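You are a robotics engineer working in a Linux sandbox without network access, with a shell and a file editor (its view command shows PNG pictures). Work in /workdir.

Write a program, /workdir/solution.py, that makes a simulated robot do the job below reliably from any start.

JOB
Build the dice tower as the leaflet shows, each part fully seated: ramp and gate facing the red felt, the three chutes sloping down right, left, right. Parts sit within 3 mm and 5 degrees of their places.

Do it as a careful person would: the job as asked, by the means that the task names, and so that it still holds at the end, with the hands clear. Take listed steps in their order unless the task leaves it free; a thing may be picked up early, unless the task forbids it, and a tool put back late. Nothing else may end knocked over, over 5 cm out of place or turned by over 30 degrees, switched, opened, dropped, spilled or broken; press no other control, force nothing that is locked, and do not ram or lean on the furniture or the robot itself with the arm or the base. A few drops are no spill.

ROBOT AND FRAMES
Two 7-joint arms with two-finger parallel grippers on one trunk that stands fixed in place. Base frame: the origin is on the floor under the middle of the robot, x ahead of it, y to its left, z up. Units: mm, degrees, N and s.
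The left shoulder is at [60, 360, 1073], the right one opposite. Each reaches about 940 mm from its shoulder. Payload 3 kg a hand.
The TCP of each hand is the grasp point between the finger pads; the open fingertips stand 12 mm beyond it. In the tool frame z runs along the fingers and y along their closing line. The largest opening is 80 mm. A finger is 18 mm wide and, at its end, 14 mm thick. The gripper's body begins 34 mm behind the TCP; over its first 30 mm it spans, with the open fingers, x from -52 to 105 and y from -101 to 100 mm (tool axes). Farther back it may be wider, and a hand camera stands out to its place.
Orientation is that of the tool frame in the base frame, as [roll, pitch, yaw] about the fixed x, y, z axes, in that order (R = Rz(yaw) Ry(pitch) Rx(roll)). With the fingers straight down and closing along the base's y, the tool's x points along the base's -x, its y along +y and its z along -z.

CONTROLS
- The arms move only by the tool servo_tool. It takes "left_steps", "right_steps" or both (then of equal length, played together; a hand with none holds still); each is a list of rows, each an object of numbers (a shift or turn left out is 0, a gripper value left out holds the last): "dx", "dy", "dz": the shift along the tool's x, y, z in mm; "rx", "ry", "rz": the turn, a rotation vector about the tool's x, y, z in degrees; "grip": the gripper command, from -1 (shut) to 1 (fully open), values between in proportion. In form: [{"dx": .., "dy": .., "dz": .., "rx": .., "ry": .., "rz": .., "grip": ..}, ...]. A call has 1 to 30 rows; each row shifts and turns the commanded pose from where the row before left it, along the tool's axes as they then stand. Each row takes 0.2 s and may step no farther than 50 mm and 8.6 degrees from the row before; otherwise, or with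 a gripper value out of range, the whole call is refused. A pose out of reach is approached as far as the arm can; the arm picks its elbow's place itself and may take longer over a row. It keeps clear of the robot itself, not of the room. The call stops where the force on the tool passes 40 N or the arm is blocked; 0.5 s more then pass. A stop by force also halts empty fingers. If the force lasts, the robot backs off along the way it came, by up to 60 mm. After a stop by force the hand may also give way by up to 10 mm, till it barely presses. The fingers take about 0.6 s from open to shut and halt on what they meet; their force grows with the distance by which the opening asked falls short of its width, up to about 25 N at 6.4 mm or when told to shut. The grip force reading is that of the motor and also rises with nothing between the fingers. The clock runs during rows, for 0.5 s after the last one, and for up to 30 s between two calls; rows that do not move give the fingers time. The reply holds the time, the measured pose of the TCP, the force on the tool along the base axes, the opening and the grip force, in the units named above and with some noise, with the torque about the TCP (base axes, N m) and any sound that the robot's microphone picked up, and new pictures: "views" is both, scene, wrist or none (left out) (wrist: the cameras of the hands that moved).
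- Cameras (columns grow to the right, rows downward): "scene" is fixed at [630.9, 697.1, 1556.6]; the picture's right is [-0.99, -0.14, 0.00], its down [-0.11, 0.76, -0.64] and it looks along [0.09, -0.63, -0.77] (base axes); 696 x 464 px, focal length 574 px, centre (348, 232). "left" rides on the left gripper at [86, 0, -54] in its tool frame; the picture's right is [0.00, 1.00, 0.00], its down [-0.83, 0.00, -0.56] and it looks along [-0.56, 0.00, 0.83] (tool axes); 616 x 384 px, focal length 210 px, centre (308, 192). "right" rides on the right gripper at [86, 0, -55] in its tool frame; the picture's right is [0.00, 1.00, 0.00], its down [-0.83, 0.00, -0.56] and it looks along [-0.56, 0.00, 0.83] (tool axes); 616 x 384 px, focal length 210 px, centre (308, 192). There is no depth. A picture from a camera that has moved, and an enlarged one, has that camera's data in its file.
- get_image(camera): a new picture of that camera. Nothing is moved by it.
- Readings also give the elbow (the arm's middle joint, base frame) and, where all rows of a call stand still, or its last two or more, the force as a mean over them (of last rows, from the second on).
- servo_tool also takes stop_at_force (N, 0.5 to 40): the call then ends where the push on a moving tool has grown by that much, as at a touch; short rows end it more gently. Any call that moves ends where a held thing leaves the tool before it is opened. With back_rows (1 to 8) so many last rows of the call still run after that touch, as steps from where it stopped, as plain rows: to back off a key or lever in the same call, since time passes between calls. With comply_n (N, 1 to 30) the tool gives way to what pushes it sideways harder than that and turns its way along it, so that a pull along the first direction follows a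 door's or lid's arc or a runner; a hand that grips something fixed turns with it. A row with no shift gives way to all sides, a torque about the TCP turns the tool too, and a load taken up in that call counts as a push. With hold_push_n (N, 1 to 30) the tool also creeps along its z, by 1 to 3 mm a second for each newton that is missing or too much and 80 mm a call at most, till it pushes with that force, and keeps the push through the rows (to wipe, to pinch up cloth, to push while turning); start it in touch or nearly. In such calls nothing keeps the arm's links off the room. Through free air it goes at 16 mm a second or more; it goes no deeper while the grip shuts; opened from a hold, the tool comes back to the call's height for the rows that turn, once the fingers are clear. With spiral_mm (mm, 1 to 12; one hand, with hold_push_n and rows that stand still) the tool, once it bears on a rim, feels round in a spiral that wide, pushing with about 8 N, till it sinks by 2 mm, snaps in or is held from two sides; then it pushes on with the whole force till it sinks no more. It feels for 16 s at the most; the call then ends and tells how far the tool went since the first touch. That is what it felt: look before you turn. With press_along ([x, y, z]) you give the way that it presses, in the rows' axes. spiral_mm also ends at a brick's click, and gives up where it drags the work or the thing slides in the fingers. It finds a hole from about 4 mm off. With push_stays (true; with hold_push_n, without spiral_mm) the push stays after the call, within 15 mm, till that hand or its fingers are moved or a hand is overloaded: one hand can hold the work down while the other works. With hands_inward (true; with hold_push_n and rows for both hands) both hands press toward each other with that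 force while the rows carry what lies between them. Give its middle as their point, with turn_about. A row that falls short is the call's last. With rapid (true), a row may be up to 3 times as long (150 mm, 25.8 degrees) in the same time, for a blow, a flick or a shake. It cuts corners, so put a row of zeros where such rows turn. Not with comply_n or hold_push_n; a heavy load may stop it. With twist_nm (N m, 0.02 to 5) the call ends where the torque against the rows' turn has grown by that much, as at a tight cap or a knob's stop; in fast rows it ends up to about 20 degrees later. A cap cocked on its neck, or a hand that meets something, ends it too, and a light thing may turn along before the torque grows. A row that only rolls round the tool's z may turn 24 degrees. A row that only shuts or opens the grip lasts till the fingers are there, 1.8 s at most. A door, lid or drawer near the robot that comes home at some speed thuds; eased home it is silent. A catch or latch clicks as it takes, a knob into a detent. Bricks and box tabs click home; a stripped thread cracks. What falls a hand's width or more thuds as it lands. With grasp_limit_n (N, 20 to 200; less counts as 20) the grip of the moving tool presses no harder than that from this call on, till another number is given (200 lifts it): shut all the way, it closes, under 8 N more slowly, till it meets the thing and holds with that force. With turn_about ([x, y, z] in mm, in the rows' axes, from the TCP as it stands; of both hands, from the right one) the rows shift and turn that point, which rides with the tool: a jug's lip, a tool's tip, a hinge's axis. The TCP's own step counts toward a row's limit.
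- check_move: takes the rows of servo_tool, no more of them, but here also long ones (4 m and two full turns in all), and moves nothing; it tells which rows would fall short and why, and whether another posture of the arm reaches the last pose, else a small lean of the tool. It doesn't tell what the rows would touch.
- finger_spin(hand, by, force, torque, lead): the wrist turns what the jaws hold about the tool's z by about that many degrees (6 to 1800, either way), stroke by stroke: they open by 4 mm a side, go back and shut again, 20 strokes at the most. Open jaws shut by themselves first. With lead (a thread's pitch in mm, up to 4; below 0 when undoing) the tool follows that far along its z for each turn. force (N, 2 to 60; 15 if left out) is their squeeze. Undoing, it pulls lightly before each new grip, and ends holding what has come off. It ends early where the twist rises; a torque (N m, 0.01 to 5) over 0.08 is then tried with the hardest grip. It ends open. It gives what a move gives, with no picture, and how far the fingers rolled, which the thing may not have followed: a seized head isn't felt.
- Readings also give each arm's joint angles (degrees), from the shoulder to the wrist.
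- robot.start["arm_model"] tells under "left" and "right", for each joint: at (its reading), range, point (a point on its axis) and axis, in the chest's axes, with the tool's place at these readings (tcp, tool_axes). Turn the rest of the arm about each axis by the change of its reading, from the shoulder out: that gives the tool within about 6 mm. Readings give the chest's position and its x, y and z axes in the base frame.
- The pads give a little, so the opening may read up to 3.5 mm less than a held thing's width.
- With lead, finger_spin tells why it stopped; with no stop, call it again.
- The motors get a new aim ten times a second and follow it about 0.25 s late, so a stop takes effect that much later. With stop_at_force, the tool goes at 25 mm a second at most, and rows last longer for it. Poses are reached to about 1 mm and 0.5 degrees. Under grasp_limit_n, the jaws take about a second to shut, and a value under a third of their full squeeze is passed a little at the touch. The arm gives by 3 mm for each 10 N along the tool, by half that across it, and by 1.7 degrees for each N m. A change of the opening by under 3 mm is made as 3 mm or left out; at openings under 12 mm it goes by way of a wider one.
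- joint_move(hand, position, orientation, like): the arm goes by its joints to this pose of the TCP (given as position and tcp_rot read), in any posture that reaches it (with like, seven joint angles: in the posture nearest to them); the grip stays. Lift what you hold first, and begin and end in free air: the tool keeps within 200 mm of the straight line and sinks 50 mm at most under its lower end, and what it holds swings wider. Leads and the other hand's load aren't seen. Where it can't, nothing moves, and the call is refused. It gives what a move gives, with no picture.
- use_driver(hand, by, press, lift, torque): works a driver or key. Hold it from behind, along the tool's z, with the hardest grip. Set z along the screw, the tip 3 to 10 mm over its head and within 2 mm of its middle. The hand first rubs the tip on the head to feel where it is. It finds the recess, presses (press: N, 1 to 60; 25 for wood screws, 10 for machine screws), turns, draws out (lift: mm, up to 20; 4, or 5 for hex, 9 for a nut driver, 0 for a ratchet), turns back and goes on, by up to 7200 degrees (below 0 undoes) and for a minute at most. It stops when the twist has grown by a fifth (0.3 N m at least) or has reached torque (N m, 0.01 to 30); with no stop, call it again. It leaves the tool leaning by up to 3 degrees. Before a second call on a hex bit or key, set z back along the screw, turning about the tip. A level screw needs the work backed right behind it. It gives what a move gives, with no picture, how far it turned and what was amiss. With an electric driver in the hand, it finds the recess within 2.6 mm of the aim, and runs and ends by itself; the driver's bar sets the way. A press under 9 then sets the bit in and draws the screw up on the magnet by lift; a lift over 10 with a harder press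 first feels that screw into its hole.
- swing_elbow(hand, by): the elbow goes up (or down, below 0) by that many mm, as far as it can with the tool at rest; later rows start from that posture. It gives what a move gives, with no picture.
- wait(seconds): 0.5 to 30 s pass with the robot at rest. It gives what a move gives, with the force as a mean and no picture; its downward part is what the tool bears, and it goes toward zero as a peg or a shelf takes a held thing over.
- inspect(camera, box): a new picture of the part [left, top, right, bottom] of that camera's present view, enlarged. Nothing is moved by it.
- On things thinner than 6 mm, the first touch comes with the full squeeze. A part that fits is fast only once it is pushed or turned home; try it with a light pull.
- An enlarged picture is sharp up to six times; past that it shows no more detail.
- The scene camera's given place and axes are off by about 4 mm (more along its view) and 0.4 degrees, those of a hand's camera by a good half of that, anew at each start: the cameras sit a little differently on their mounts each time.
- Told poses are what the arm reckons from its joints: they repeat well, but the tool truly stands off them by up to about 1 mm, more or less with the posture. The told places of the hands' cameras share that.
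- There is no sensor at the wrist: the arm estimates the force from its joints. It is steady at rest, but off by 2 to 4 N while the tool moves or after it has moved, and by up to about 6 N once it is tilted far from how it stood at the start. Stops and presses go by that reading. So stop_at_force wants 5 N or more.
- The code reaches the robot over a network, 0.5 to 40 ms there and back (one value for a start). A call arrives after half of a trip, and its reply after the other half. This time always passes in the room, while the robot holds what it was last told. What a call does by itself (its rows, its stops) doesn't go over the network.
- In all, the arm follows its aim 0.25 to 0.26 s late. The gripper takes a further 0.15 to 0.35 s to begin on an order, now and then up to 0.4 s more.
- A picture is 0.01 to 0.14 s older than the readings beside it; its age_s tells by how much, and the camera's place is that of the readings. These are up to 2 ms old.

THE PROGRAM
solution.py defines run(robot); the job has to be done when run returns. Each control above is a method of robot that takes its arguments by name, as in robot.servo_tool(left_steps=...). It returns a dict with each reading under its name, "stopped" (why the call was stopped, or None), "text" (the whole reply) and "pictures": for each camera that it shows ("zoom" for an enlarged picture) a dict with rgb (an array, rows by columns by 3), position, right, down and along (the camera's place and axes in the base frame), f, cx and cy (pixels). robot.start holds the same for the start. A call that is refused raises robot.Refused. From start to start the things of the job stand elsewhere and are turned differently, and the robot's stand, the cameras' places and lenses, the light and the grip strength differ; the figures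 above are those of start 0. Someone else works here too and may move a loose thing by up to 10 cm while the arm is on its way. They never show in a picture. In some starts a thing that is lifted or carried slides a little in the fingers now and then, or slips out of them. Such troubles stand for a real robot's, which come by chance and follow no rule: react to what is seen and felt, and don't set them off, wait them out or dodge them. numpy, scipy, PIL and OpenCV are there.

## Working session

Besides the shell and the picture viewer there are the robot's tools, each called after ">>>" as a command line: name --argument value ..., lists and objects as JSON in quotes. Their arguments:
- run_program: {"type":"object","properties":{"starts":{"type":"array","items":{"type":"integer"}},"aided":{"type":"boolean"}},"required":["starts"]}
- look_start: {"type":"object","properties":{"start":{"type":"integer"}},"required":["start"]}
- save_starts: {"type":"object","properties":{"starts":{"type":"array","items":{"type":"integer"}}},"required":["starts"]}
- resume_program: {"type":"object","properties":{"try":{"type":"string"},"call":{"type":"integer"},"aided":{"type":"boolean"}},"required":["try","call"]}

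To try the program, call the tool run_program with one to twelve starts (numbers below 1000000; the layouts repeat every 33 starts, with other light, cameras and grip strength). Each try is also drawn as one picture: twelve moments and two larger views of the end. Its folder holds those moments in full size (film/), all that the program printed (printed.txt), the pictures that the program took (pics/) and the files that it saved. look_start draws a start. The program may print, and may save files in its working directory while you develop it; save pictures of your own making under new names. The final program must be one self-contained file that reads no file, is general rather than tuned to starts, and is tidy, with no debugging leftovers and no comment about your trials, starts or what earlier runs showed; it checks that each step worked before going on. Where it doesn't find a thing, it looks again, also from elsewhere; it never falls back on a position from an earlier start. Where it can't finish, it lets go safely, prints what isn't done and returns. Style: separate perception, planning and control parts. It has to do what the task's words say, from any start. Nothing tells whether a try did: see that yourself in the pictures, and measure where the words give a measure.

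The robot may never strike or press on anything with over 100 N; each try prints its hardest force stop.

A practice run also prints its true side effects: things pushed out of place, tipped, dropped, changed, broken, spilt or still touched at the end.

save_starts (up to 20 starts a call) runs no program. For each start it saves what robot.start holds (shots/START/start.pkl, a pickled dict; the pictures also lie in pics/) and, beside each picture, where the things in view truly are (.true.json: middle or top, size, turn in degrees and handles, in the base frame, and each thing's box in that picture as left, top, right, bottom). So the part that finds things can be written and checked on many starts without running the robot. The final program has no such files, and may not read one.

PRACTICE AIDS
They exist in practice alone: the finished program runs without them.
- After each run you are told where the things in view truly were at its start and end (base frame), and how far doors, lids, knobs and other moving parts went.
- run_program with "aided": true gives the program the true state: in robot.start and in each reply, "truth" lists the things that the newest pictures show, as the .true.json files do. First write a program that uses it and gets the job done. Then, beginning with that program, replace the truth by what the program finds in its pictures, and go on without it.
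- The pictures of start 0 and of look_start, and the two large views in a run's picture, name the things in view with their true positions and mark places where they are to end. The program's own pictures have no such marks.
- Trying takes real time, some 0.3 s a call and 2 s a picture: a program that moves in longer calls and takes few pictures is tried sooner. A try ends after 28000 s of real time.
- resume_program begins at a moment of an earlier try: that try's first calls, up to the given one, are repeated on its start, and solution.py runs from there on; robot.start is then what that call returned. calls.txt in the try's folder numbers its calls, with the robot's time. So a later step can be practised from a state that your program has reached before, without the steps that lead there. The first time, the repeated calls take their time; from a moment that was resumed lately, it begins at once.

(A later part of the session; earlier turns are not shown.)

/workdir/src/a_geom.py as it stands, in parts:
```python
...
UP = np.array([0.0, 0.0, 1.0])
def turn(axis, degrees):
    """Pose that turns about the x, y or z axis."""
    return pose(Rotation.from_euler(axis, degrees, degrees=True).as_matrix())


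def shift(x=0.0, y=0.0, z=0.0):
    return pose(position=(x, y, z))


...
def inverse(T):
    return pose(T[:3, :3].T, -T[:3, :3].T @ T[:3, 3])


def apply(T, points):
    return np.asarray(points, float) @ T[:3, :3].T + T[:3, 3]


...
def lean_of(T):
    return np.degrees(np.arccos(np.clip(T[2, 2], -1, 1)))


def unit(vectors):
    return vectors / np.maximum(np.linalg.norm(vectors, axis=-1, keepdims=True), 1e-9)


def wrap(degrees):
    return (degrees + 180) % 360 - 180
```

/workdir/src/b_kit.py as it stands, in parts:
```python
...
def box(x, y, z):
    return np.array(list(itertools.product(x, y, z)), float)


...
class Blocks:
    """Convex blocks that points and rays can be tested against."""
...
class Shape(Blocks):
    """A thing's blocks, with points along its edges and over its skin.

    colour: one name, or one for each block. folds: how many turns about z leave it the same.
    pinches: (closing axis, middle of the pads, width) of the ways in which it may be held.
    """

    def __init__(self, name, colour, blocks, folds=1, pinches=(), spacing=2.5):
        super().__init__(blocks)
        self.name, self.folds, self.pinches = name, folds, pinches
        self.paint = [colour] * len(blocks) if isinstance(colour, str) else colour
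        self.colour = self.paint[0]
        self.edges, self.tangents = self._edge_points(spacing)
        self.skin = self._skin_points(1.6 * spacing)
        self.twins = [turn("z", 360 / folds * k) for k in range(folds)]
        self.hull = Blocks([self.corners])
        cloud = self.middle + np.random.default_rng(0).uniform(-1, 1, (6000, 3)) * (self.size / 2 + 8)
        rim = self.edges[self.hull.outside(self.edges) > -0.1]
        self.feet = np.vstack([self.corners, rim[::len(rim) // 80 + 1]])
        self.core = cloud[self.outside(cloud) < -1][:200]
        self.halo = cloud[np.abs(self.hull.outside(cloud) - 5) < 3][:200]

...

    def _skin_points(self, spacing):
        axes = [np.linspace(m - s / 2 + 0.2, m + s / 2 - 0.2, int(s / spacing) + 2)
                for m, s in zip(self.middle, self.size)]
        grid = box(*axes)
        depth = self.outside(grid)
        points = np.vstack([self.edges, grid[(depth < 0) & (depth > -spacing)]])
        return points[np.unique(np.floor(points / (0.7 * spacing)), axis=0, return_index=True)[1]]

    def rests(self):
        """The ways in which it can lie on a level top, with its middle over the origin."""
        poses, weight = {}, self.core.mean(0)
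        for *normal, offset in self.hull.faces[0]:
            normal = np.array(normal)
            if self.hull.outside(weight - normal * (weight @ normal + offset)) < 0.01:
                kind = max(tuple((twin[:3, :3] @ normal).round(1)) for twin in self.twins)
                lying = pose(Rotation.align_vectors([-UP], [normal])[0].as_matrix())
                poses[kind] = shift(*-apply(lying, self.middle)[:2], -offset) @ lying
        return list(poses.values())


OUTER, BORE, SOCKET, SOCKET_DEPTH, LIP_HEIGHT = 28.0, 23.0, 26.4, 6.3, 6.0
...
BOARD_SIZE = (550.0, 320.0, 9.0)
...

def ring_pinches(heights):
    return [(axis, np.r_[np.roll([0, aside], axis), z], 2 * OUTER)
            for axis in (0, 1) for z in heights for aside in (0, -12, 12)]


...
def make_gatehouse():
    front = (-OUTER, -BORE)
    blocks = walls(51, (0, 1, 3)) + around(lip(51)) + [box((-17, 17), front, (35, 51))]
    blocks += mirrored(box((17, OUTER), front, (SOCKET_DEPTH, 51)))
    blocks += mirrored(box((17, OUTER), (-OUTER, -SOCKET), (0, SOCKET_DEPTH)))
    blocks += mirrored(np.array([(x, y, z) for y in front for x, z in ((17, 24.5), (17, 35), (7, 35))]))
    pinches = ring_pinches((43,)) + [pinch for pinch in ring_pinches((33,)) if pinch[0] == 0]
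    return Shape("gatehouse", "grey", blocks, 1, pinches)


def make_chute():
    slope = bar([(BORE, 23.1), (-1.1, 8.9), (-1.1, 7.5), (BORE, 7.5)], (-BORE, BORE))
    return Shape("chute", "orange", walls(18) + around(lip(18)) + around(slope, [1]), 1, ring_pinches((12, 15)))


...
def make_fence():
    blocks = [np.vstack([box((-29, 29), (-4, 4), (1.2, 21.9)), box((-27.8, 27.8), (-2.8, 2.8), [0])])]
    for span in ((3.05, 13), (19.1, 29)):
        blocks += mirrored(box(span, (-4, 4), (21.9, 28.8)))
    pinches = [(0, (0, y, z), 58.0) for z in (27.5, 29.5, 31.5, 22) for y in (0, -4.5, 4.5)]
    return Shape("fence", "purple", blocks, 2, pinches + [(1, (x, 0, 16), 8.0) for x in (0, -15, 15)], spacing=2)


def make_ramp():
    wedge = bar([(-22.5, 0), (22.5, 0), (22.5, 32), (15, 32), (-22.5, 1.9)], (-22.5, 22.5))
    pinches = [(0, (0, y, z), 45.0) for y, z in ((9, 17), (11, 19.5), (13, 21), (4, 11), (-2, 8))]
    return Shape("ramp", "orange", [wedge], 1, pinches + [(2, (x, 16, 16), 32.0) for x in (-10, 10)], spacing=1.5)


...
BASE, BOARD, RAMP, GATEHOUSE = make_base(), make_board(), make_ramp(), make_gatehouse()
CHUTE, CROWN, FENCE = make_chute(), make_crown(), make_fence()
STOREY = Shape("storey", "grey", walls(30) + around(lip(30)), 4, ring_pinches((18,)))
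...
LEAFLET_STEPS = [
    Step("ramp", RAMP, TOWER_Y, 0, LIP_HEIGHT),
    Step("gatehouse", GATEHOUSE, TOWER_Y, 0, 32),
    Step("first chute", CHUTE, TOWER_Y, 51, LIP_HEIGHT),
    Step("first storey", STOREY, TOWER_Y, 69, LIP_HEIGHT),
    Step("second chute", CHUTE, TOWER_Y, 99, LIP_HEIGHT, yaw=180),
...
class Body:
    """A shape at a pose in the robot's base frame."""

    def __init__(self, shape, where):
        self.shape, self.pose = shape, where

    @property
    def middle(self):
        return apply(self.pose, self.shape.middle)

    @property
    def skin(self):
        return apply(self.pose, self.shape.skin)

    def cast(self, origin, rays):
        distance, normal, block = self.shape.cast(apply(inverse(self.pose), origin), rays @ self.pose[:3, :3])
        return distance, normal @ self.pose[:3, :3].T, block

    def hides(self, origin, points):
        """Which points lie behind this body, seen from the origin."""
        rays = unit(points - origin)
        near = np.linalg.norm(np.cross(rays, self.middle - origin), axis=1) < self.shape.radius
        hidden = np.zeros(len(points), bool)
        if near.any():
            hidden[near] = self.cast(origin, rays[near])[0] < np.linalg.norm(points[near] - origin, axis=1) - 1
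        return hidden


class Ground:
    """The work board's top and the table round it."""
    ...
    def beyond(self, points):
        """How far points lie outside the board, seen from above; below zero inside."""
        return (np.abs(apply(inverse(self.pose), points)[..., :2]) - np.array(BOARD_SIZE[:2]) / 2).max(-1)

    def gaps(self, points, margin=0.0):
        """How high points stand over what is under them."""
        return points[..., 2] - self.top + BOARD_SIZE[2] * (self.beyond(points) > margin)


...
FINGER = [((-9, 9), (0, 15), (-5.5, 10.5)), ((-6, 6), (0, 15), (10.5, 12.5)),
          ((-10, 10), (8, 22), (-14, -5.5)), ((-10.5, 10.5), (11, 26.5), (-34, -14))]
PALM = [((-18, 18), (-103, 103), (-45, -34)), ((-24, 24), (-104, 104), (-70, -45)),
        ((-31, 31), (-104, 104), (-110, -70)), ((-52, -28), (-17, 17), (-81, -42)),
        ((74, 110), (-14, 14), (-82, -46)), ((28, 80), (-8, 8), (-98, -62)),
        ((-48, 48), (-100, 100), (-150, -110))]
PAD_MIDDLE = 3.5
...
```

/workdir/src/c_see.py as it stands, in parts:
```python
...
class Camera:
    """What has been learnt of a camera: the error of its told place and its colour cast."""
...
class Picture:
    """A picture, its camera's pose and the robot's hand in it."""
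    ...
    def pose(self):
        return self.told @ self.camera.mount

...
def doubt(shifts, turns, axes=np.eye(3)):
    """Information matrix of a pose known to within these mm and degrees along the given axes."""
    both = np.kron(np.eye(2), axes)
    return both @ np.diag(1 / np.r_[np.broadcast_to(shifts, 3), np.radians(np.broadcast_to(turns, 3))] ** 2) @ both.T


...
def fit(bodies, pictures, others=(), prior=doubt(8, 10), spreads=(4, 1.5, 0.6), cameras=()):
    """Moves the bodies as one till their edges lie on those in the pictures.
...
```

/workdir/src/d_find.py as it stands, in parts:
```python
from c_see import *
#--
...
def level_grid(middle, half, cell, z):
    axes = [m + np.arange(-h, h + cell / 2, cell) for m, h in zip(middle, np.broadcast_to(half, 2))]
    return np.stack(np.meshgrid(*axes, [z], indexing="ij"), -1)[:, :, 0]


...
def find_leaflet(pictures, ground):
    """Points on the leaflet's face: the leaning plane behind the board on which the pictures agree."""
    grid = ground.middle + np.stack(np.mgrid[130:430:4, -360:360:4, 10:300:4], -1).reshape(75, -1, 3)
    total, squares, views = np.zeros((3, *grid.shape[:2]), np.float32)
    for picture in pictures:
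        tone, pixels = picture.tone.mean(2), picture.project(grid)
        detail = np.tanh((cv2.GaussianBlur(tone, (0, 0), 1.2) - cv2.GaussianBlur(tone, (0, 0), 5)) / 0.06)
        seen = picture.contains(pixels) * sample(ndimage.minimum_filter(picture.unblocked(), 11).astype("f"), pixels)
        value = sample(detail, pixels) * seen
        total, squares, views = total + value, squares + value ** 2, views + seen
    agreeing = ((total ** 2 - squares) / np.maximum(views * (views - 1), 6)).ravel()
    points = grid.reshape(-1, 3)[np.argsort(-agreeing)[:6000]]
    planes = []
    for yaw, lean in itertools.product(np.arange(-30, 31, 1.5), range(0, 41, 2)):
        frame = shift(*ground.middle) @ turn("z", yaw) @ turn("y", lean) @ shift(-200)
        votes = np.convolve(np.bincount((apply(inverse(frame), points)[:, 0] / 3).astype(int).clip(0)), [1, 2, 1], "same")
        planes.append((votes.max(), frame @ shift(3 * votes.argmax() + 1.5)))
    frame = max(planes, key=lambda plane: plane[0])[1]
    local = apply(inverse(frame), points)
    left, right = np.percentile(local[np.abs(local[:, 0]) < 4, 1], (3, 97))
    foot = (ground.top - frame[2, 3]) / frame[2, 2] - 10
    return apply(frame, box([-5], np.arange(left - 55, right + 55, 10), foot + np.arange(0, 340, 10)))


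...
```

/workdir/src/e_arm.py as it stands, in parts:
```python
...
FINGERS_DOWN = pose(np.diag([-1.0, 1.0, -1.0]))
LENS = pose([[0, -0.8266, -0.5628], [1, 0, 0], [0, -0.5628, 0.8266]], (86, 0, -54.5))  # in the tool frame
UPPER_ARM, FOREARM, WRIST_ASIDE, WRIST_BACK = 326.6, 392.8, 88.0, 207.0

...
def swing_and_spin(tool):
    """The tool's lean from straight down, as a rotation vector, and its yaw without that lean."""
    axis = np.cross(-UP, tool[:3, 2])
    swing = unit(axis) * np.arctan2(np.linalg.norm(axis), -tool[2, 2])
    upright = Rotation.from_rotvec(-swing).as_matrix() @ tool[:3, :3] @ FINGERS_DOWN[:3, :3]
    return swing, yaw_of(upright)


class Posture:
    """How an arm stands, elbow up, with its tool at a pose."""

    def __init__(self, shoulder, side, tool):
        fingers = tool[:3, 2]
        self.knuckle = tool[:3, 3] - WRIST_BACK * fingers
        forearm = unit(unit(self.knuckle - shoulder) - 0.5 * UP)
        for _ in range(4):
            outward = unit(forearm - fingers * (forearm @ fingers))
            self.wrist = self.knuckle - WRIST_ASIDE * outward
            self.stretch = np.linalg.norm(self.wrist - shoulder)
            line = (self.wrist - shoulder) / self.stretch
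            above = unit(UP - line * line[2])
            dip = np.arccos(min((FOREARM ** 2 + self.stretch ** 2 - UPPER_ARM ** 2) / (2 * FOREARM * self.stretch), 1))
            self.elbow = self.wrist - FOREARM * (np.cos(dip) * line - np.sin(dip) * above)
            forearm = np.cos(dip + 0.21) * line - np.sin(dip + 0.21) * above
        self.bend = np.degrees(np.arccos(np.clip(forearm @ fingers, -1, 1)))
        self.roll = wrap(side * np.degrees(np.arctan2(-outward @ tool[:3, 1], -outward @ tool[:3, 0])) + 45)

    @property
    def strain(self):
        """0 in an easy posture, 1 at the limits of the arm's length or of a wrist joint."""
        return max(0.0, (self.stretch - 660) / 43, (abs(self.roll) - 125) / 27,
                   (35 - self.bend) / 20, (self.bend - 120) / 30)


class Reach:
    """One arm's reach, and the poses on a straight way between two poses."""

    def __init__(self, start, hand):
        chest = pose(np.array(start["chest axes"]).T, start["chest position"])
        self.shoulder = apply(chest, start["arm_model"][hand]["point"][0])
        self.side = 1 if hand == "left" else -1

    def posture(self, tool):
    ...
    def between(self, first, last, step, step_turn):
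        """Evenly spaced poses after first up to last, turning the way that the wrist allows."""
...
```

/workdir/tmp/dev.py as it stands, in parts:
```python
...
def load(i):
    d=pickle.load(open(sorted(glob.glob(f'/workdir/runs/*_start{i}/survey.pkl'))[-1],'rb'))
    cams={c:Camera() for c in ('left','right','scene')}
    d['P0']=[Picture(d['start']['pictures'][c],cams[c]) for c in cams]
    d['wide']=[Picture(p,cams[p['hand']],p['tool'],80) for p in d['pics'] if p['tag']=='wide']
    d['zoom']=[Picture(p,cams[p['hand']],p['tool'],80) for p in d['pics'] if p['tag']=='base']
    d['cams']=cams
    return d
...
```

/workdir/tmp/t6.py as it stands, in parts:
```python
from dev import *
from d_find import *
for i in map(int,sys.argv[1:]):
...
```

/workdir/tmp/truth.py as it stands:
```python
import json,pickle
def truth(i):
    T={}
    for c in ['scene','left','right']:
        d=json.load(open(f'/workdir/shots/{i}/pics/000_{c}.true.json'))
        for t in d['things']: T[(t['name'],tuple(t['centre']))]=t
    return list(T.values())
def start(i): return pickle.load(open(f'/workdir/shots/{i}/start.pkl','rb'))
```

```bash
cd /workdir/tmp; cat > t7.py <<'E'
from dev import *
import c_see
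cams=dict(left=Camera(),right=Camera())
P={}
for x in sorted(glob.glob('/workdir/runs/006*/v_*.pkl')):
    v=pickle.load(open(x,'rb')); P.setdefault(x.split('_')[-1][:-4],[]).append(Picture(v,cams[v['hand']],pose(v['R'],v['tcp']),80))
TR=dict(slot=(BASE,715,72,-89),ramp=(RAMP,574,225,-117),chute=(CHUTE,686,244,-162),storey=(STOREY,813,184,-82),fence=(FENCE,684,304,179),crown=(CROWN,716,-75,112),gate=(GATEHOUSE,818,-41,-95))
P['slot']+=P['lip']
for g in (.5,1,1.5,2.2):
    for ps_ in P.values():
        for p in ps_: p.tone=cv2.GaussianBlur(((p.rgb+8)/128)**g*(128**.5/6*.5/g),(0,0),.6).astype(np.float32)
    print('gamma',g)
    for k,(s,x,y,a) in TR.items():
        b=Body(s,shift(x,y,749)@turn('z',a))
        sc=fit([b],P[k],cameras=[P[k][0].camera] if k in('slot','crown') else [],spreads=(5,3,1.5,.6,.6))
        E=[]
        for p in P[k]:
            b2=Body(s,b.pose.copy()); fit([b2],[p],prior=doubt(4,4),spreads=(1,.5,.4))
            v=unit(b.middle-p.origin); e=b2.middle-b.middle; E.append((e@v,np.linalg.norm(e-v*(e@v))))
        E=np.array(E); print(f'  {k:7}{sc:.2f} z {b.pose[2,3]:.2f} along {E[:,0].mean():.2f}+-{E[:,0].std():.2f} across {E[:,1].mean():.2f} dist {np.mean([np.linalg.norm(b.middle-p.origin) for p in P[k]]):.0f} f {np.mean([p.focal for p in P[k]]):.0f}')
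E
python3 t7.py
```

```text
gamma 0.5
  slot   0.78 z 748.96 along -0.15+-0.18 across 0.24 dist 171 f 844
  ramp   0.75 z 748.38 along -0.57+-0.16 across 0.20 dist 187 f 826
  chute  0.78 z 748.48 along -0.36+-0.27 across 0.23 dist 187 f 824
  storey 0.80 z 748.62 along -0.15+-0.28 across 0.17 dist 187 f 824
  fence  0.83 z 748.50 along -0.29+-0.46 across 0.21 dist 186 f 826
  crown  0.86 z 748.78 along 0.07+-0.27 across 0.09 dist 194 f 784
  gate   0.73 z 748.92 along -0.35+-0.16 across 0.22 dist 194 f 787
gamma 1
  slot   0.77 z 748.97 along -0.13+-0.20 across 0.24 dist 171 f 844
  ramp   0.75 z 748.34 along -0.56+-0.14 across 0.20 dist 187 f 826
  chute  0.77 z 748.46 along -0.36+-0.26 across 0.23 dist 187 f 824
  storey 0.79 z 748.60 along -0.16+-0.28 across 0.16 dist 187 f 824
  fence  0.81 z 748.48 along -0.29+-0.51 across 0.21 dist 186 f 826
  crown  0.83 z 748.76 along 0.05+-0.25 across 0.09 dist 194 f 784
  gate   0.72 z 748.91 along -0.35+-0.15 across 0.21 dist 194 f 787
gamma 1.5
  slot   0.76 z 748.90 along -0.12+-0.21 across 0.24 dist 171 f 844
  ramp   0.75 z 748.24 along -0.52+-0.12 across 0.20 dist 187 f 826
  chute  0.76 z 748.37 along -0.32+-0.26 across 0.23 dist 187 f 824
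  storey 0.78 z 748.51 along -0.15+-0.27 across 0.16 dist 187 f 824
  fence  0.78 z 748.39 along -0.20+-0.57 across 0.21 dist 186 f 826
  crown  0.78 z 748.74 along 0.03+-0.23 across 0.08 dist 194 f 784
  gate   0.71 z 748.89 along -0.37+-0.14 across 0.21 dist 194 f 787
gamma 2.2
  slot   0.72 z 748.79 along -0.10+-0.21 across 0.25 dist 170 f 844
  ramp   0.75 z 748.09 along -0.40+-0.12 across 0.20 dist 187 f 826
  chute  0.74 z 748.23 along -0.26+-0.27 across 0.23 dist 187 f 824
  storey 0.76 z 748.37 along -0.13+-0.25 across 0.16 dist 187 f 824
  fence  0.73 z 748.27 along -0.05+-0.72 across 0.22 dist 186 f 826
  crown  0.73 z 748.71 along 0.03+-0.22 across 0.08 dist 194 f 784
  gate   0.68 z 748.85 along -0.39+-0.13 across 0.21 dist 194 f 787
```

```bash
cd /workdir; python3 - <<'E'
s=open('/workdir/src/b_kit.py').read()
s=s.replace('''    pinches: (closing axis, middle of the pads, width) of the ways in which it may be held.
''','''    pinches: (closing axis, middle of the pads, width, cost) of the ways in which it may be held.
''')
s=s.replace('''def ring_pinches(heights):
    return [(axis, np.r_[np.roll([0, aside], axis), z], 2 * OUTER)
            for axis in (0, 1) for z in heights for aside in (0, -12, 12)]
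''','''def ring_pinches(heights):
    return [(axis, np.r_[np.roll([0, aside], axis), z], 2 * OUTER, 0.7 * rank + abs(aside) / 8)
            for axis in (0, 1) for rank, z in enumerate(heights) for aside in (0, -12, 12)]
''')
s=s.replace('''    pinches = ring_pinches((43,)) + [pinch for pinch in ring_pinches((33,)) if pinch[0] == 0]
''','''    pinches = [pinch for pinch in ring_pinches((42, 33)) if pinch[0] == 0 or pinch[1][2] > 40]
''')
s=s.replace("ring_pinches((12, 15))","ring_pinches((13, 16))")
s=s.replace('''    pinches = [(0, (0, y, z), 58.0) for z in (27.5, 29.5, 31.5, 22) for y in (0, -4.5, 4.5)]
    return Shape("fence", "purple", blocks, 2, pinches + [(1, (x, 0, 16), 8.0) for x in (0, -15, 15)], spacing=2)
''','''    pinches = [(0, (0, y, z), 58.0, max(z - 27, 0) / 3 + abs(y) / 4)
               for z in (16, 23, 28, 30) for y in (0, -7, 7, -8.5, 8.5)]
    return Shape("fence", "purple", blocks, 2, pinches + [(1, (x, 0, 16), 8.0, 1) for x in (0, -15, 15)], spacing=2)
''')
s=s.replace('''    pinches = [(0, (0, y, z), 45.0) for y, z in ((9, 17), (11, 19.5), (13, 21), (4, 11), (-2, 8))]
    return Shape("ramp", "orange", [wedge], 1, pinches + [(2, (x, 16, 16), 32.0) for x in (-10, 10)], spacing=1.5)
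''','''    pinches = [(0, (0, y, z), 45.0, 0.7 * rank)
               for rank, (y, z) in enumerate(((10, 17.5), (12, 20), (8, 12), (12, 13), (0, 9)))]
    pinches += [(2, (x, y, 16), 32.0, 2) for x in (-12, 0, 12) for y in (10, 14)]
    return Shape("ramp", "orange", [wedge], 1, pinches, spacing=1.5)
''')
# skin is not needed
a=s.index('    def _skin_points'); b=s.index('    def rests')
s=s[:a]+s[b:]
s=s.replace('        self.skin = self._skin_points(1.6 * spacing)\n','')
s=s.replace('''    @property
    def skin(self):
        return apply(self.pose, self.shape.skin)

''','')
s=s.replace("A thing's blocks, with points along its edges and over its skin.","A thing's blocks, with points along its edges, inside it (core) and just round it (halo).")
open('/workdir/src/b_kit.py','w').write(s)

s=open('/workdir/src/d_find.py').read()
s=s.replace('''    return apply(frame, box([-5], np.arange(left - 55, right + 55, 10), foot + np.arange(0, 340, 10)))''',
'''    strips = [box((-5, 5), (left - 55, right + 55), (z, z + 8)) for z in foot + np.arange(0, 340, 8)]
    return Body(Blocks(strips), frame)''')
s=s.replace('"""Points on the leaflet\'s face: the leaning','"""The leaflet: the leaning')
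open('/workdir/src/d_find.py','w').write(s)

s=open('/workdir/src/e_arm.py').read()
a=s.index('class Posture:'); b=s.index('class Reach:')
s=s[:a]+'''def dot(first, second):
    return (first * second).sum(-1, keepdims=True)


class Posture:
    """How an arm stands, elbow up, with its tool at a pose or at each of several."""

    def __init__(self, shoulder, side, tool):
        fingers = tool[..., :3, 2]
        self.knuckle = tool[..., :3, 3] - WRIST_BACK * fingers
        forearm = unit(unit(self.knuckle - shoulder) - 0.5 * UP)
        for _ in range(4):
            outward = unit(forearm - fingers * dot(forearm, fingers))
            self.wrist = self.knuckle - WRIST_ASIDE * outward
            stretch = np.linalg.norm(self.wrist - shoulder, axis=-1, keepdims=True)
            line = (self.wrist - shoulder) / stretch
            above = unit(UP - line * line[..., 2:])
            dip = np.arccos(np.minimum((FOREARM ** 2 + stretch ** 2 - UPPER_ARM ** 2) / (2 * FOREARM * stretch), 1))
            self.elbow = self.wrist - FOREARM * (np.cos(dip) * line - np.sin(dip) * above)
            forearm = np.cos(dip + 0.21) * line - np.sin(dip + 0.21) * above
        self.stretch = stretch[..., 0]
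        self.bend = np.degrees(np.arccos(dot(forearm, fingers)[..., 0].clip(-1, 1)))
        roll = np.arctan2(-dot(outward, tool[..., :3, 1]), -dot(outward, tool[..., :3, 0]))[..., 0]
        self.roll = wrap(side * np.degrees(roll) + 45)
        self.flipped = dot(outward, unit(self.knuckle - shoulder))[..., 0] < 0.1

    @property
    def strain(self):
        """0 in an easy posture, 1 at the limits of the arm's length or of a wrist joint."""
        return np.max([2.0 * self.flipped, (self.stretch - 660) / 43, (np.abs(self.roll) - 120) / 30,
                       (40 - self.bend) / 20, (self.bend - 115) / 30], axis=0)

    def underside(self):
        """Points under the wrist's links."""
        spokes = np.array([turn("z", yaw)[:3, :3] @ (0.85, 0, -0.55) for yaw in range(0, 360, 60)] + [-UP])
        forearm = self.wrist + 90 * unit(self.elbow - self.wrist)
        return np.concatenate([centre[..., None, :] + LINK_RADIUS * spokes
                               for centre in (self.knuckle, self.wrist, forearm)], -2)


'''+s[b:]
s=s.replace("UPPER_ARM, FOREARM, WRIST_ASIDE, WRIST_BACK = 326.6, 392.8, 88.0, 207.0","UPPER_ARM, FOREARM, WRIST_ASIDE, WRIST_BACK, LINK_RADIUS = 326.6, 392.8, 88.0, 207.0, 62.0")
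s=s.replace("from c_see import *","from d_find import *")
open('/workdir/src/e_arm.py','w').write(s)
E
cat > src/f_plan.py <<'E'
from e_arm import *
#--


# ======================================================================================
# Planning: room for the hand
# ======================================================================================

def wireframe(boxes, spacing):
    """Points along the edges of boxes and down the middle of their fronts."""
    points = []
    for xs, ys, zs in boxes:
        x, y, z = (np.linspace(low, high, int((high - low) / spacing) + 2) for low, high in (xs, ys, zs))
        points += [box(x, ys, zs), box(xs, y, zs), box(xs, ys, z), box([np.mean(xs)], y, zs[1:])]
    return np.unique(np.vstack(points), axis=0)


FINGER_POINTS, PALM_POINTS = wireframe(FINGER, 5), wireframe(PALM, 16)


def carried(tools, points):
    """Points of the tool frame, in the base frame for each of the tool's poses."""
    return points @ np.swapaxes(tools[:, :3, :3], 1, 2) + tools[:, None, :3, 3]


def finger_points(tools, openings):
    sideways = np.asarray(openings, float)[..., None, None] / 2 * tools[:, None, :3, 1]
    return np.concatenate([carried(tools, FINGER_POINTS * [1, side, 1]) + side * sideways for side in (-1, 1)], 1)


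def way_out(tools):
    """The steepest direction in which fingers can slide off what is between them."""
    return unit(UP - tools[..., :3, 1] * tools[..., 2:3, 1])


class Relief:
    """The height of whatever stands on the table, millimetre by millimetre."""

    HALF = np.array([500, 600])
    FINGER_MARGIN, PALM_MARGIN, TRAVEL_MARGIN = (1, 1.0), (7, 3.5), (14, 13.0)  # sideways and upward

    def __init__(self, ground, bodies, covered=None):
        """What the body `covered` would cover is left out: the hand that holds it can't touch that."""
        self.ground, self.low = ground, ground.middle[:2] - self.HALF
        table = float(ground.top - BOARD_SIZE[2])
        self.heights = np.full(2 * self.HALF, table, np.float32)
        board = box(*[(-size / 2, size / 2) for size in BOARD_SIZE[:2]], [0])
        blocks = [apply(body.pose, block) for body in bodies for block in body.shape.blocks]
        for block in sorted(blocks + [apply(ground.pose, board)], key=lambda block: block[:, 2].max()):
            self._paint(block, max(block[:, 2].max(), table))
        if covered is not None:
            self._paint(apply(covered.pose, covered.shape.corners), table)
        self._widened = {}

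    def _paint(self, corners, height):
        outline = cv2.convexHull(((corners[:, :2] - self.low)[:, ::-1] * 16).round().astype(np.int32))
        cv2.fillConvexPoly(self.heights, outline, float(height), shift=4)

    def headroom(self, points, margin):
        """For each set of points, how far it could sink before it comes within the margin of a thing."""
        if margin not in self._widened:
            self._widened[margin] = cv2.dilate(self.heights, np.ones((2 * margin[0] + 1,) * 2)) + margin[1]
        cells = (points[..., :2] - self.low + 0.5).astype(int).clip(0, 2 * self.HALF - 1)
        return (points[..., 2] - self._widened[margin][cells[..., 0], cells[..., 1]]).min(-1)

    def hand_room(self, tools, openings):
        return np.minimum(self.headroom(finger_points(tools, openings), self.FINGER_MARGIN),
                          self.headroom(carried(tools, PALM_POINTS), self.PALM_MARGIN))

    def travel_room(self, reach, tools, opening, load):
        points = [finger_points(tools, opening), carried(tools, np.vstack([PALM_POINTS, load])),
                  reach.posture(tools).underside()]
        return self.headroom(np.concatenate(points, 1), self.TRAVEL_MARGIN)

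    def free_spots(self, shoulders, radius):
        """A few places on the board, apart from each other, with room round them and in easy reach."""
        free = cv2.distanceTransform((self.heights < self.ground.top + 1).astype(np.uint8), cv2.DIST_L2, 5)
        places = level_grid(self.ground.middle[:2], 280, 8, self.ground.top).reshape(-1, 3)
        room = free[tuple((places[:, :2] - self.low).astype(int).T)]
        far = np.max([np.linalg.norm((places - shoulder)[:, :2], axis=1) for shoulder in shoulders], 0)
        worth = np.minimum(room, 85) - 0.25 * np.maximum(far - 740, 0)
        worth[(room < radius + 8) | (self.ground.beyond(places) > -radius)] = -np.inf
        spots = []
        while len(spots) < 3 and np.isfinite(worth.max()):
            spots.append(places[worth.argmax()])
            worth[np.linalg.norm(places - spots[-1], axis=1) < 80] = -np.inf
        return spots


def way_over(relief, reach, first, last, opening, load):
    """Corners of the lowest way from one tool pose to another that clears everything."""
    tools = np.array([first] + reach.between(first, last, 8, 3))
    shares = np.linspace(0, 1, len(tools))
    raises = np.maximum(-relief.travel_room(reach, tools, opening, load), 0)
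    corners = [0]
    while corners[-1] < len(tools) - 1:
        here = corners[-1]
        slopes = (raises[here + 1:] - raises[here]) / (shares[here + 1:] - shares[here])
        corners.append(len(tools) - 1 - int(np.argmax(slopes[::-1] > slopes.max() - 1)))
    way = [shift(z=raises[corner]) @ tools[corner] for corner in corners]
    return way[int(raises[0] == 0):] + [last] * int(raises[-1] > 0)


# ======================================================================================
# Planning: grasps, and routes of one or more transfers
# ======================================================================================

FINGER_SLACK = 4.5  # the least gap on each side of a part when the fingers stand open round it
TRANSFER_COST = 7.0


class Grasps:
    """Every way to hold a shape: the tool's poses in its frame, with their widths and costs."""

    def __init__(self, shape):
        turns = np.array([turn("y", angle) @ shift(z=-PAD_MIDDLE)
                          for angle in np.arange(0, 360, 2.5 if shape is FENCE else 10)])
        found = []
        for axis, point, width, cost in shape.pinches:
            fingers = -np.eye(3)[2 if axis < 2 else 1]
            for closing in (np.eye(3)[axis], -np.eye(3)[axis]):
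                for grasp in pose(np.c_[np.cross(closing, fingers), closing, fingers], point) @ turns:
                    if apply(inverse(grasp), shape.corners)[:, 2].min() > PALM[0][2][1] + 3:
                        found.append((grasp, width, cost))
        self.poses, self.widths, self.costs = (np.array(column) for column in zip(*found))


class Transfer:
    """One arm takes a part that lies at `source` with a grasp and sets it down at `target`."""

    def __init__(self, hand, grasp, width, source, target, final):
        self.hand, self.grasp, self.width = hand, grasp, width
        self.source, self.target, self.final = source, target, final


class Planner:
    def __init__(self, start):
        self.reaches = {hand: Reach(start, hand) for hand in ("left", "right")}
        self.grasps = {shape: Grasps(shape) for shape in {step.shape for step in LEAFLET_STEPS}}
        self.barred = []  # (hand, tool pose) that turned out to be out of reach or blocked

    def hold_costs(self, relief, tools, widths):
        """For each hand and tool pose, how awkward it is to close or open the fingers there."""
        costs = np.full((len(self.reaches), len(tools)), np.inf)
        lean = np.degrees(np.arccos(np.clip(-tools[:, 2, 2], -1, 1)))
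        index = np.flatnonzero((lean < 67) & (np.abs(tools[:, 2, 1]) < 0.55))
        index = index[relief.headroom(carried(tools[index], PALM_POINTS[::5]), relief.PALM_MARGIN) > 0]
        for row, (hand, reach) in enumerate(self.reaches.items()):
            posture = reach.posture(tools[index])
            fine = (posture.strain < 1) & (relief.headroom(posture.underside(), relief.TRAVEL_MARGIN) > 0)
            costs[row, index[fine]] = 3 * posture.strain[fine] ** 2
            for barred in (tool for barred_hand, tool in self.barred if barred_hand == hand):
                costs[row, np.abs((tools - barred) * [90, 90, 90, 1]).max((1, 2)) < 20] = np.inf
        index = np.flatnonzero(np.isfinite(costs.min(0)))
        tools, widths = tools[index], widths[index]
        drawn = tools.copy()
        drawn[:, :3, 3] += 25 * way_out(tools)
        room = np.min([relief.hand_room(tools, widths + 2 * FINGER_SLACK), relief.hand_room(drawn, widths + 2 * FINGER_SLACK),
                       relief.headroom(finger_points(tools, widths), relief.FINGER_MARGIN)], 0)
        cramped = relief.headroom(carried(tools, PALM_POINTS), relief.TRAVEL_MARGIN) < 0
        costs[:, index] += np.where(room < 0, np.inf, 2 * np.exp(-np.abs(room)) + 1.5 * cramped + (lean[index] / 22) ** 1.5)
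        return costs

    def stops(self, shape, relief, any_way_up):
        """Poses at which a part can be set down on the board."""
        rests = [rest for rest in shape.rests() if rest[2, 2] > 0.9 or any_way_up and apply(rest, shape.middle)[2] < 28.2]
        spots = relief.free_spots([reach.shoulder for reach in self.reaches.values()], shape.radius)
        return [shift(*spot) @ turn("z", yaw) @ rest for spot in spots for rest in rests for yaw in range(0, 360, 30)]

    def route(self, body, goal, ground, others):
        """The cost of the best route that brings the body to the goal, and its first transfer."""
        shape, grasps = body.shape, self.grasps[body.shape]
        relief, at_goal = Relief(ground, others), Relief(ground, others, Body(shape, goal))

        def priced(poses, around):
            return [(where, self.hold_costs(around, where @ grasps.poses, grasps.widths) + grasps.costs / 2) for where in poses]

        sources = priced([body.pose @ twin for twin in shape.twins], Relief(ground, others, body))
        goals = priced([goal @ twin for twin in shape.twins], at_goal)
        best = self._cheapest(grasps, sources, [], goals)
        for any_way_up in (False, True):
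            if best[0] > (2 + any_way_up * 3) * TRANSFER_COST + 2:
                best = self._cheapest(grasps, sources, priced(self.stops(shape, relief, any_way_up), relief), goals)
        return best

    def _cheapest(self, grasps, sources, stops, goals):
        """Dijkstra's search over poses of a part; two are linked by a grasp that works at both."""
        nodes = sources + stops + goals
        holds = np.array([costs.ravel() for _, costs in nodes], np.float32)
        spent = np.r_[np.zeros(len(sources)), np.full(len(stops + goals), np.inf)]
        firsts, done = [None] * len(nodes), np.zeros(len(nodes), bool)
        while True:
            here = np.where(done, np.inf, spent).argmin()
            if done[here] or np.isinf(spent[here]):
                return np.inf, None
            if here >= len(sources + stops):
                return spent[here], firsts[here]
            done[here] = True
            links = holds + holds[here]
            for there in np.flatnonzero(spent[here] + TRANSFER_COST + links.min(1) < spent):
                spent[there] = spent[here] + TRANSFER_COST + links[there].min()
                row, grasp = divmod(links[there].argmin(), len(grasps.poses))
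                firsts[there] = firsts[here] or Transfer(list(self.reaches)[row], grasps.poses[grasp], grasps.widths[grasp],
                                                         nodes[here][0], nodes[there][0], there >= len(sources + stops))

    def resting_place(self, shape, hand, grasp, width, relief):
        """The easiest pose at which a hand can set down the part that it holds, or None."""
        stops = np.array(self.stops(shape, relief, True)).reshape(-1, 4, 4)
        costs = self.hold_costs(relief, stops @ grasp, np.full(len(stops), width))[list(self.reaches).index(hand)]
        costs += 3 * (stops[:, 2, 2] < 0.9)
        return stops[costs.argmin()] if np.isfinite(costs).any() else None
E
cat > tmp/t8.py <<'E'
from dev import *
from f_plan import *
from truth import *
SH={'dice ramp':RAMP,'gatehouse':GATEHOUSE,'dice chute':CHUTE,'tower storey':STOREY,'tower crown':CROWN,'dice fence':FENCE}
def world(i):
    T=truth(i); b=[t for t in T if t['name']=='dice tower base'][0]; w=([t for t in T if 'board' in t['name']] or [b])[0]
    g=Ground(shift(*w['centre'][:2],749)@turn('z',w['yaw'])); base=Body(BASE,shift(*b['centre'][:2],749)@turn('z',b['yaw']))
    L=[]
    for t in T:
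        if t['name'] in SH:
            s=SH[t['name']]; c=np.array(t['centre']); best=None
            for a in range(0,360,5) if 0<t['tilt']<60 else [t['yaw']]:
                R=turn('z',a)@turn('x',t['tilt'])@turn('z',t['yaw']-a); P=shift(*c)@R@shift(*-s.middle)
                d=g.gaps(apply(P,s.feet)).min(); 
                if best is None or d>best[0]: best=(d,shift(z=-d)@P)
            L.append(Body(s,best[1]))
    leaf=Body(Blocks([box((-5,5),(-230,230),(z,z+8)) for z in np.arange(-10,330,8)]),shift(g.middle[0]+195,g.middle[1]-30,749)@turn('y',30))
    return g,base,L,leaf
if __name__=='__main__':
  for i in map(int,sys.argv[1:]):
    g,base,L,leaf=world(i); P=Planner(start(i)); built=[]; out=[]; t0=time.time()
    for st in LEAFLET_STEPS:
        goal=base.pose@st.place
        R=[(P.route(b,goal,g,[leaf,base]+built+[o for o in L if o is not b]),b) for b in L if b.shape is st.shape]
        (c,tr),b=min(R,key=lambda r:r[0][0]); s=''
        while tr is not None:
            s+=f"{tr.hand[0]}{lean_of(tr.source@tr.grasp@FINGERS_DOWN):.0f}/{lean_of(tr.target@tr.grasp@FINGERS_DOWN):.0f}>"; b.pose=tr.target
            if tr.final: break
            tr=P.route(b,goal,g,[leaf,base]+built+[o for o in L if o is not b])[1]
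        out.append(f"{st.shape.name[0]}:{s}{c:.0f}"); L.remove(b); b.pose=goal; built.append(b)
    print(i,' '.join(out),f'{time.time()-t0:.0f}s',flush=True)
E
cd tmp; python3 t8.py 0 1 25 31
```

```text
0 r:l0/0>10 g:l20/20>10 c:l10/10>8 s:l10/10>8 c:l0/0>11 s:inf c:l30/30>15 c:r13/0>l10/10>16 f:l2/2>8 4s
1 r:l30/30>15 g:r10/10>l20/20>19 c:l20/20>11 s:l9/20>10 c:l20/20>18 s:l20/20>10 c:r30/30>l20/20>30 c:l20/20>13 f:l23/5>10 4s
25 r:l5/20>11 g:r20/20>l10/10>18 c:l10/10>9 s:l10/10>8 c:l10/10>10 s:l20/20>11 c:r0/0>l10/10>16 c:l20/20>10 f:r2/8>r27/63>31 28s
31 r:r0/0>8 g:r20/20>10 c:r0/0>7 s:l10/10>8 c:l0/0>7 s:l10/10>8 c:r0/0>7 c:r0/0>7 f:l0/0>8 1s
```

```bash
cd /workdir/tmp; cat > t9.py <<'E'
from t8 import *
g,base,L,leaf=world(0); P=Planner(start(0))
b=[b for b in L if b.shape is STOREY and b.middle[0]>800][0]; print(ps(b.pose),ps(base.pose))
for n in (3,5):
    built=[Body(s.shape,base.pose@s.place) for s in LEAFLET_STEPS[:n]]
    rel=Relief(g,[leaf,base]+built+[o for o in L if o is not b and o.middle[1]>300],b)
    G=P.grasps[STOREY]; tools=b.pose@G.poses; lean=np.degrees(np.arccos(-tools[:,2,2].clip(-1,1)))
    for k in np.flatnonzero((lean<35)&(G.costs==0)):
        t=tools[k:k+1]; po=P.reaches['left'].posture(t)
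        print(n,round(lean[k]),round(swing_and_spin(t[0])[1]),t[0,:3,2].round(1),'strain',po.strain.round(1),po.stretch.round(),po.roll.round(),'arm',rel.headroom(po.underside(),rel.TRAVEL_MARGIN).round(),'fing',rel.headroom(finger_points(t,65),rel.FINGER_MARGIN).round(),'palm',rel.headroom(carried(t,PALM_POINTS),rel.PALM_MARGIN).round()) if n==5 else 0
E
python3 t9.py
```

```text
[850.00 236.00 749.00] yaw -84.00 lean 0.00 [746.00 129.00 749.00] yaw -91.00 lean 0.00
5 0 -174 [ 0.  0. -1.] strain [1.3] [718.] [-120.] arm [154.] fing [8.] palm [-33.]
5 10 -174 [ 0.2  0.  -1. ] strain [0.6] [687.] [-117.] arm [136.] fing [7.] palm [-69.]
5 20 -174 [ 0.3  0.  -0.9] strain [0.7] [662.] [-110.] arm [113.] fing [6.] palm [-78.]
5 30 -174 [ 0.5  0.1 -0.9] strain [1.3] [648.] [-91.] arm [94.] fing [6.] palm [-89.]
5 30 -174 [-0.5 -0.1 -0.9] strain [3.9] [829.] [-122.] arm [7.] fing [6.] palm [-71.]
5 20 -174 [-0.3 -0.  -0.9] strain [3.] [790.] [-122.] arm [78.] fing [6.] palm [-47.]
5 10 -174 [-0.2 -0.  -1. ] strain [2.2] [753.] [-121.] arm [150.] fing [7.] palm [-26.]
5 0 6 [ 0.  0. -1.] strain [1.3] [718.] [60.] arm [154.] fing [8.] palm [-33.]
5 10 6 [-0.2 -0.  -1. ] strain [2.2] [753.] [59.] arm [150.] fing [7.] palm [48.]
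5 20 6 [-0.3 -0.  -0.9] strain [3.] [790.] [58.] arm [78.] fing [6.] palm [39.]
5 30 6 [-0.5 -0.1 -0.9] strain [3.9] [829.] [58.] arm [7.] fing [6.] palm [28.]
5 30 6 [ 0.5  0.1 -0.9] strain [1.3] [648.] [89.] arm [94.] fing [6.] palm [-89.]
5 20 6 [ 0.3  0.  -0.9] strain [0.7] [662.] [70.] arm [113.] fing [6.] palm [-78.]
5 10 6 [ 0.2  0.  -1. ] strain [0.6] [687.] [63.] arm [136.] fing [7.] palm [-69.]
5 0 -84 [ 0.  0. -1.] strain [1.3] [718.] [-30.] arm [154.] fing [8.] palm [10.]
5 10 -84 [-0.   0.2 -1. ] strain [1.6] [728.] [-25.] arm [51.] fing [7.] palm [-9.]
5 20 -84 [-0.   0.3 -0.9] strain [1.9] [740.] [-20.] arm [42.] fing [6.] palm [-22.]
5 30 -84 [-0.1  0.5 -0.9] strain [2.2] [755.] [-17.] arm [19.] fing [6.] palm [-59.]
5 30 -84 [ 0.1 -0.5 -0.9] strain [1.] [705.] [-55.] arm [125.] fing [6.] palm [2.]
5 20 -84 [ 0.  -0.3 -0.9] strain [1.1] [706.] [-46.] arm [141.] fing [6.] palm [8.]
5 10 -84 [ 0.  -0.2 -1. ] strain [1.2] [711.] [-38.] arm [148.] fing [7.] palm [9.]
5 0 96 [ 0.  0. -1.] strain [1.3] [718.] [150.] arm [154.] fing [8.] palm [10.]
5 10 96 [ 0.  -0.2 -1. ] strain [1.2] [711.] [142.] arm [148.] fing [7.] palm [9.]
5 20 96 [ 0.  -0.3 -0.9] strain [1.1] [706.] [134.] arm [141.] fing [6.] palm [8.]
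5 30 96 [ 0.1 -0.5 -0.9] strain [1.] [705.] [125.] arm [125.] fing [6.] palm [3.]
5 30 96 [-0.1  0.5 -0.9] strain [2.2] [755.] [163.] arm [19.] fing [6.] palm [-59.]
5 20 96 [-0.   0.3 -0.9] strain [1.9] [740.] [160.] arm [42.] fing [6.] palm [-22.]
5 10 96 [-0.   0.2 -1. ] strain [1.6] [728.] [155.] arm [51.] fing [7.] palm [-9.]
```

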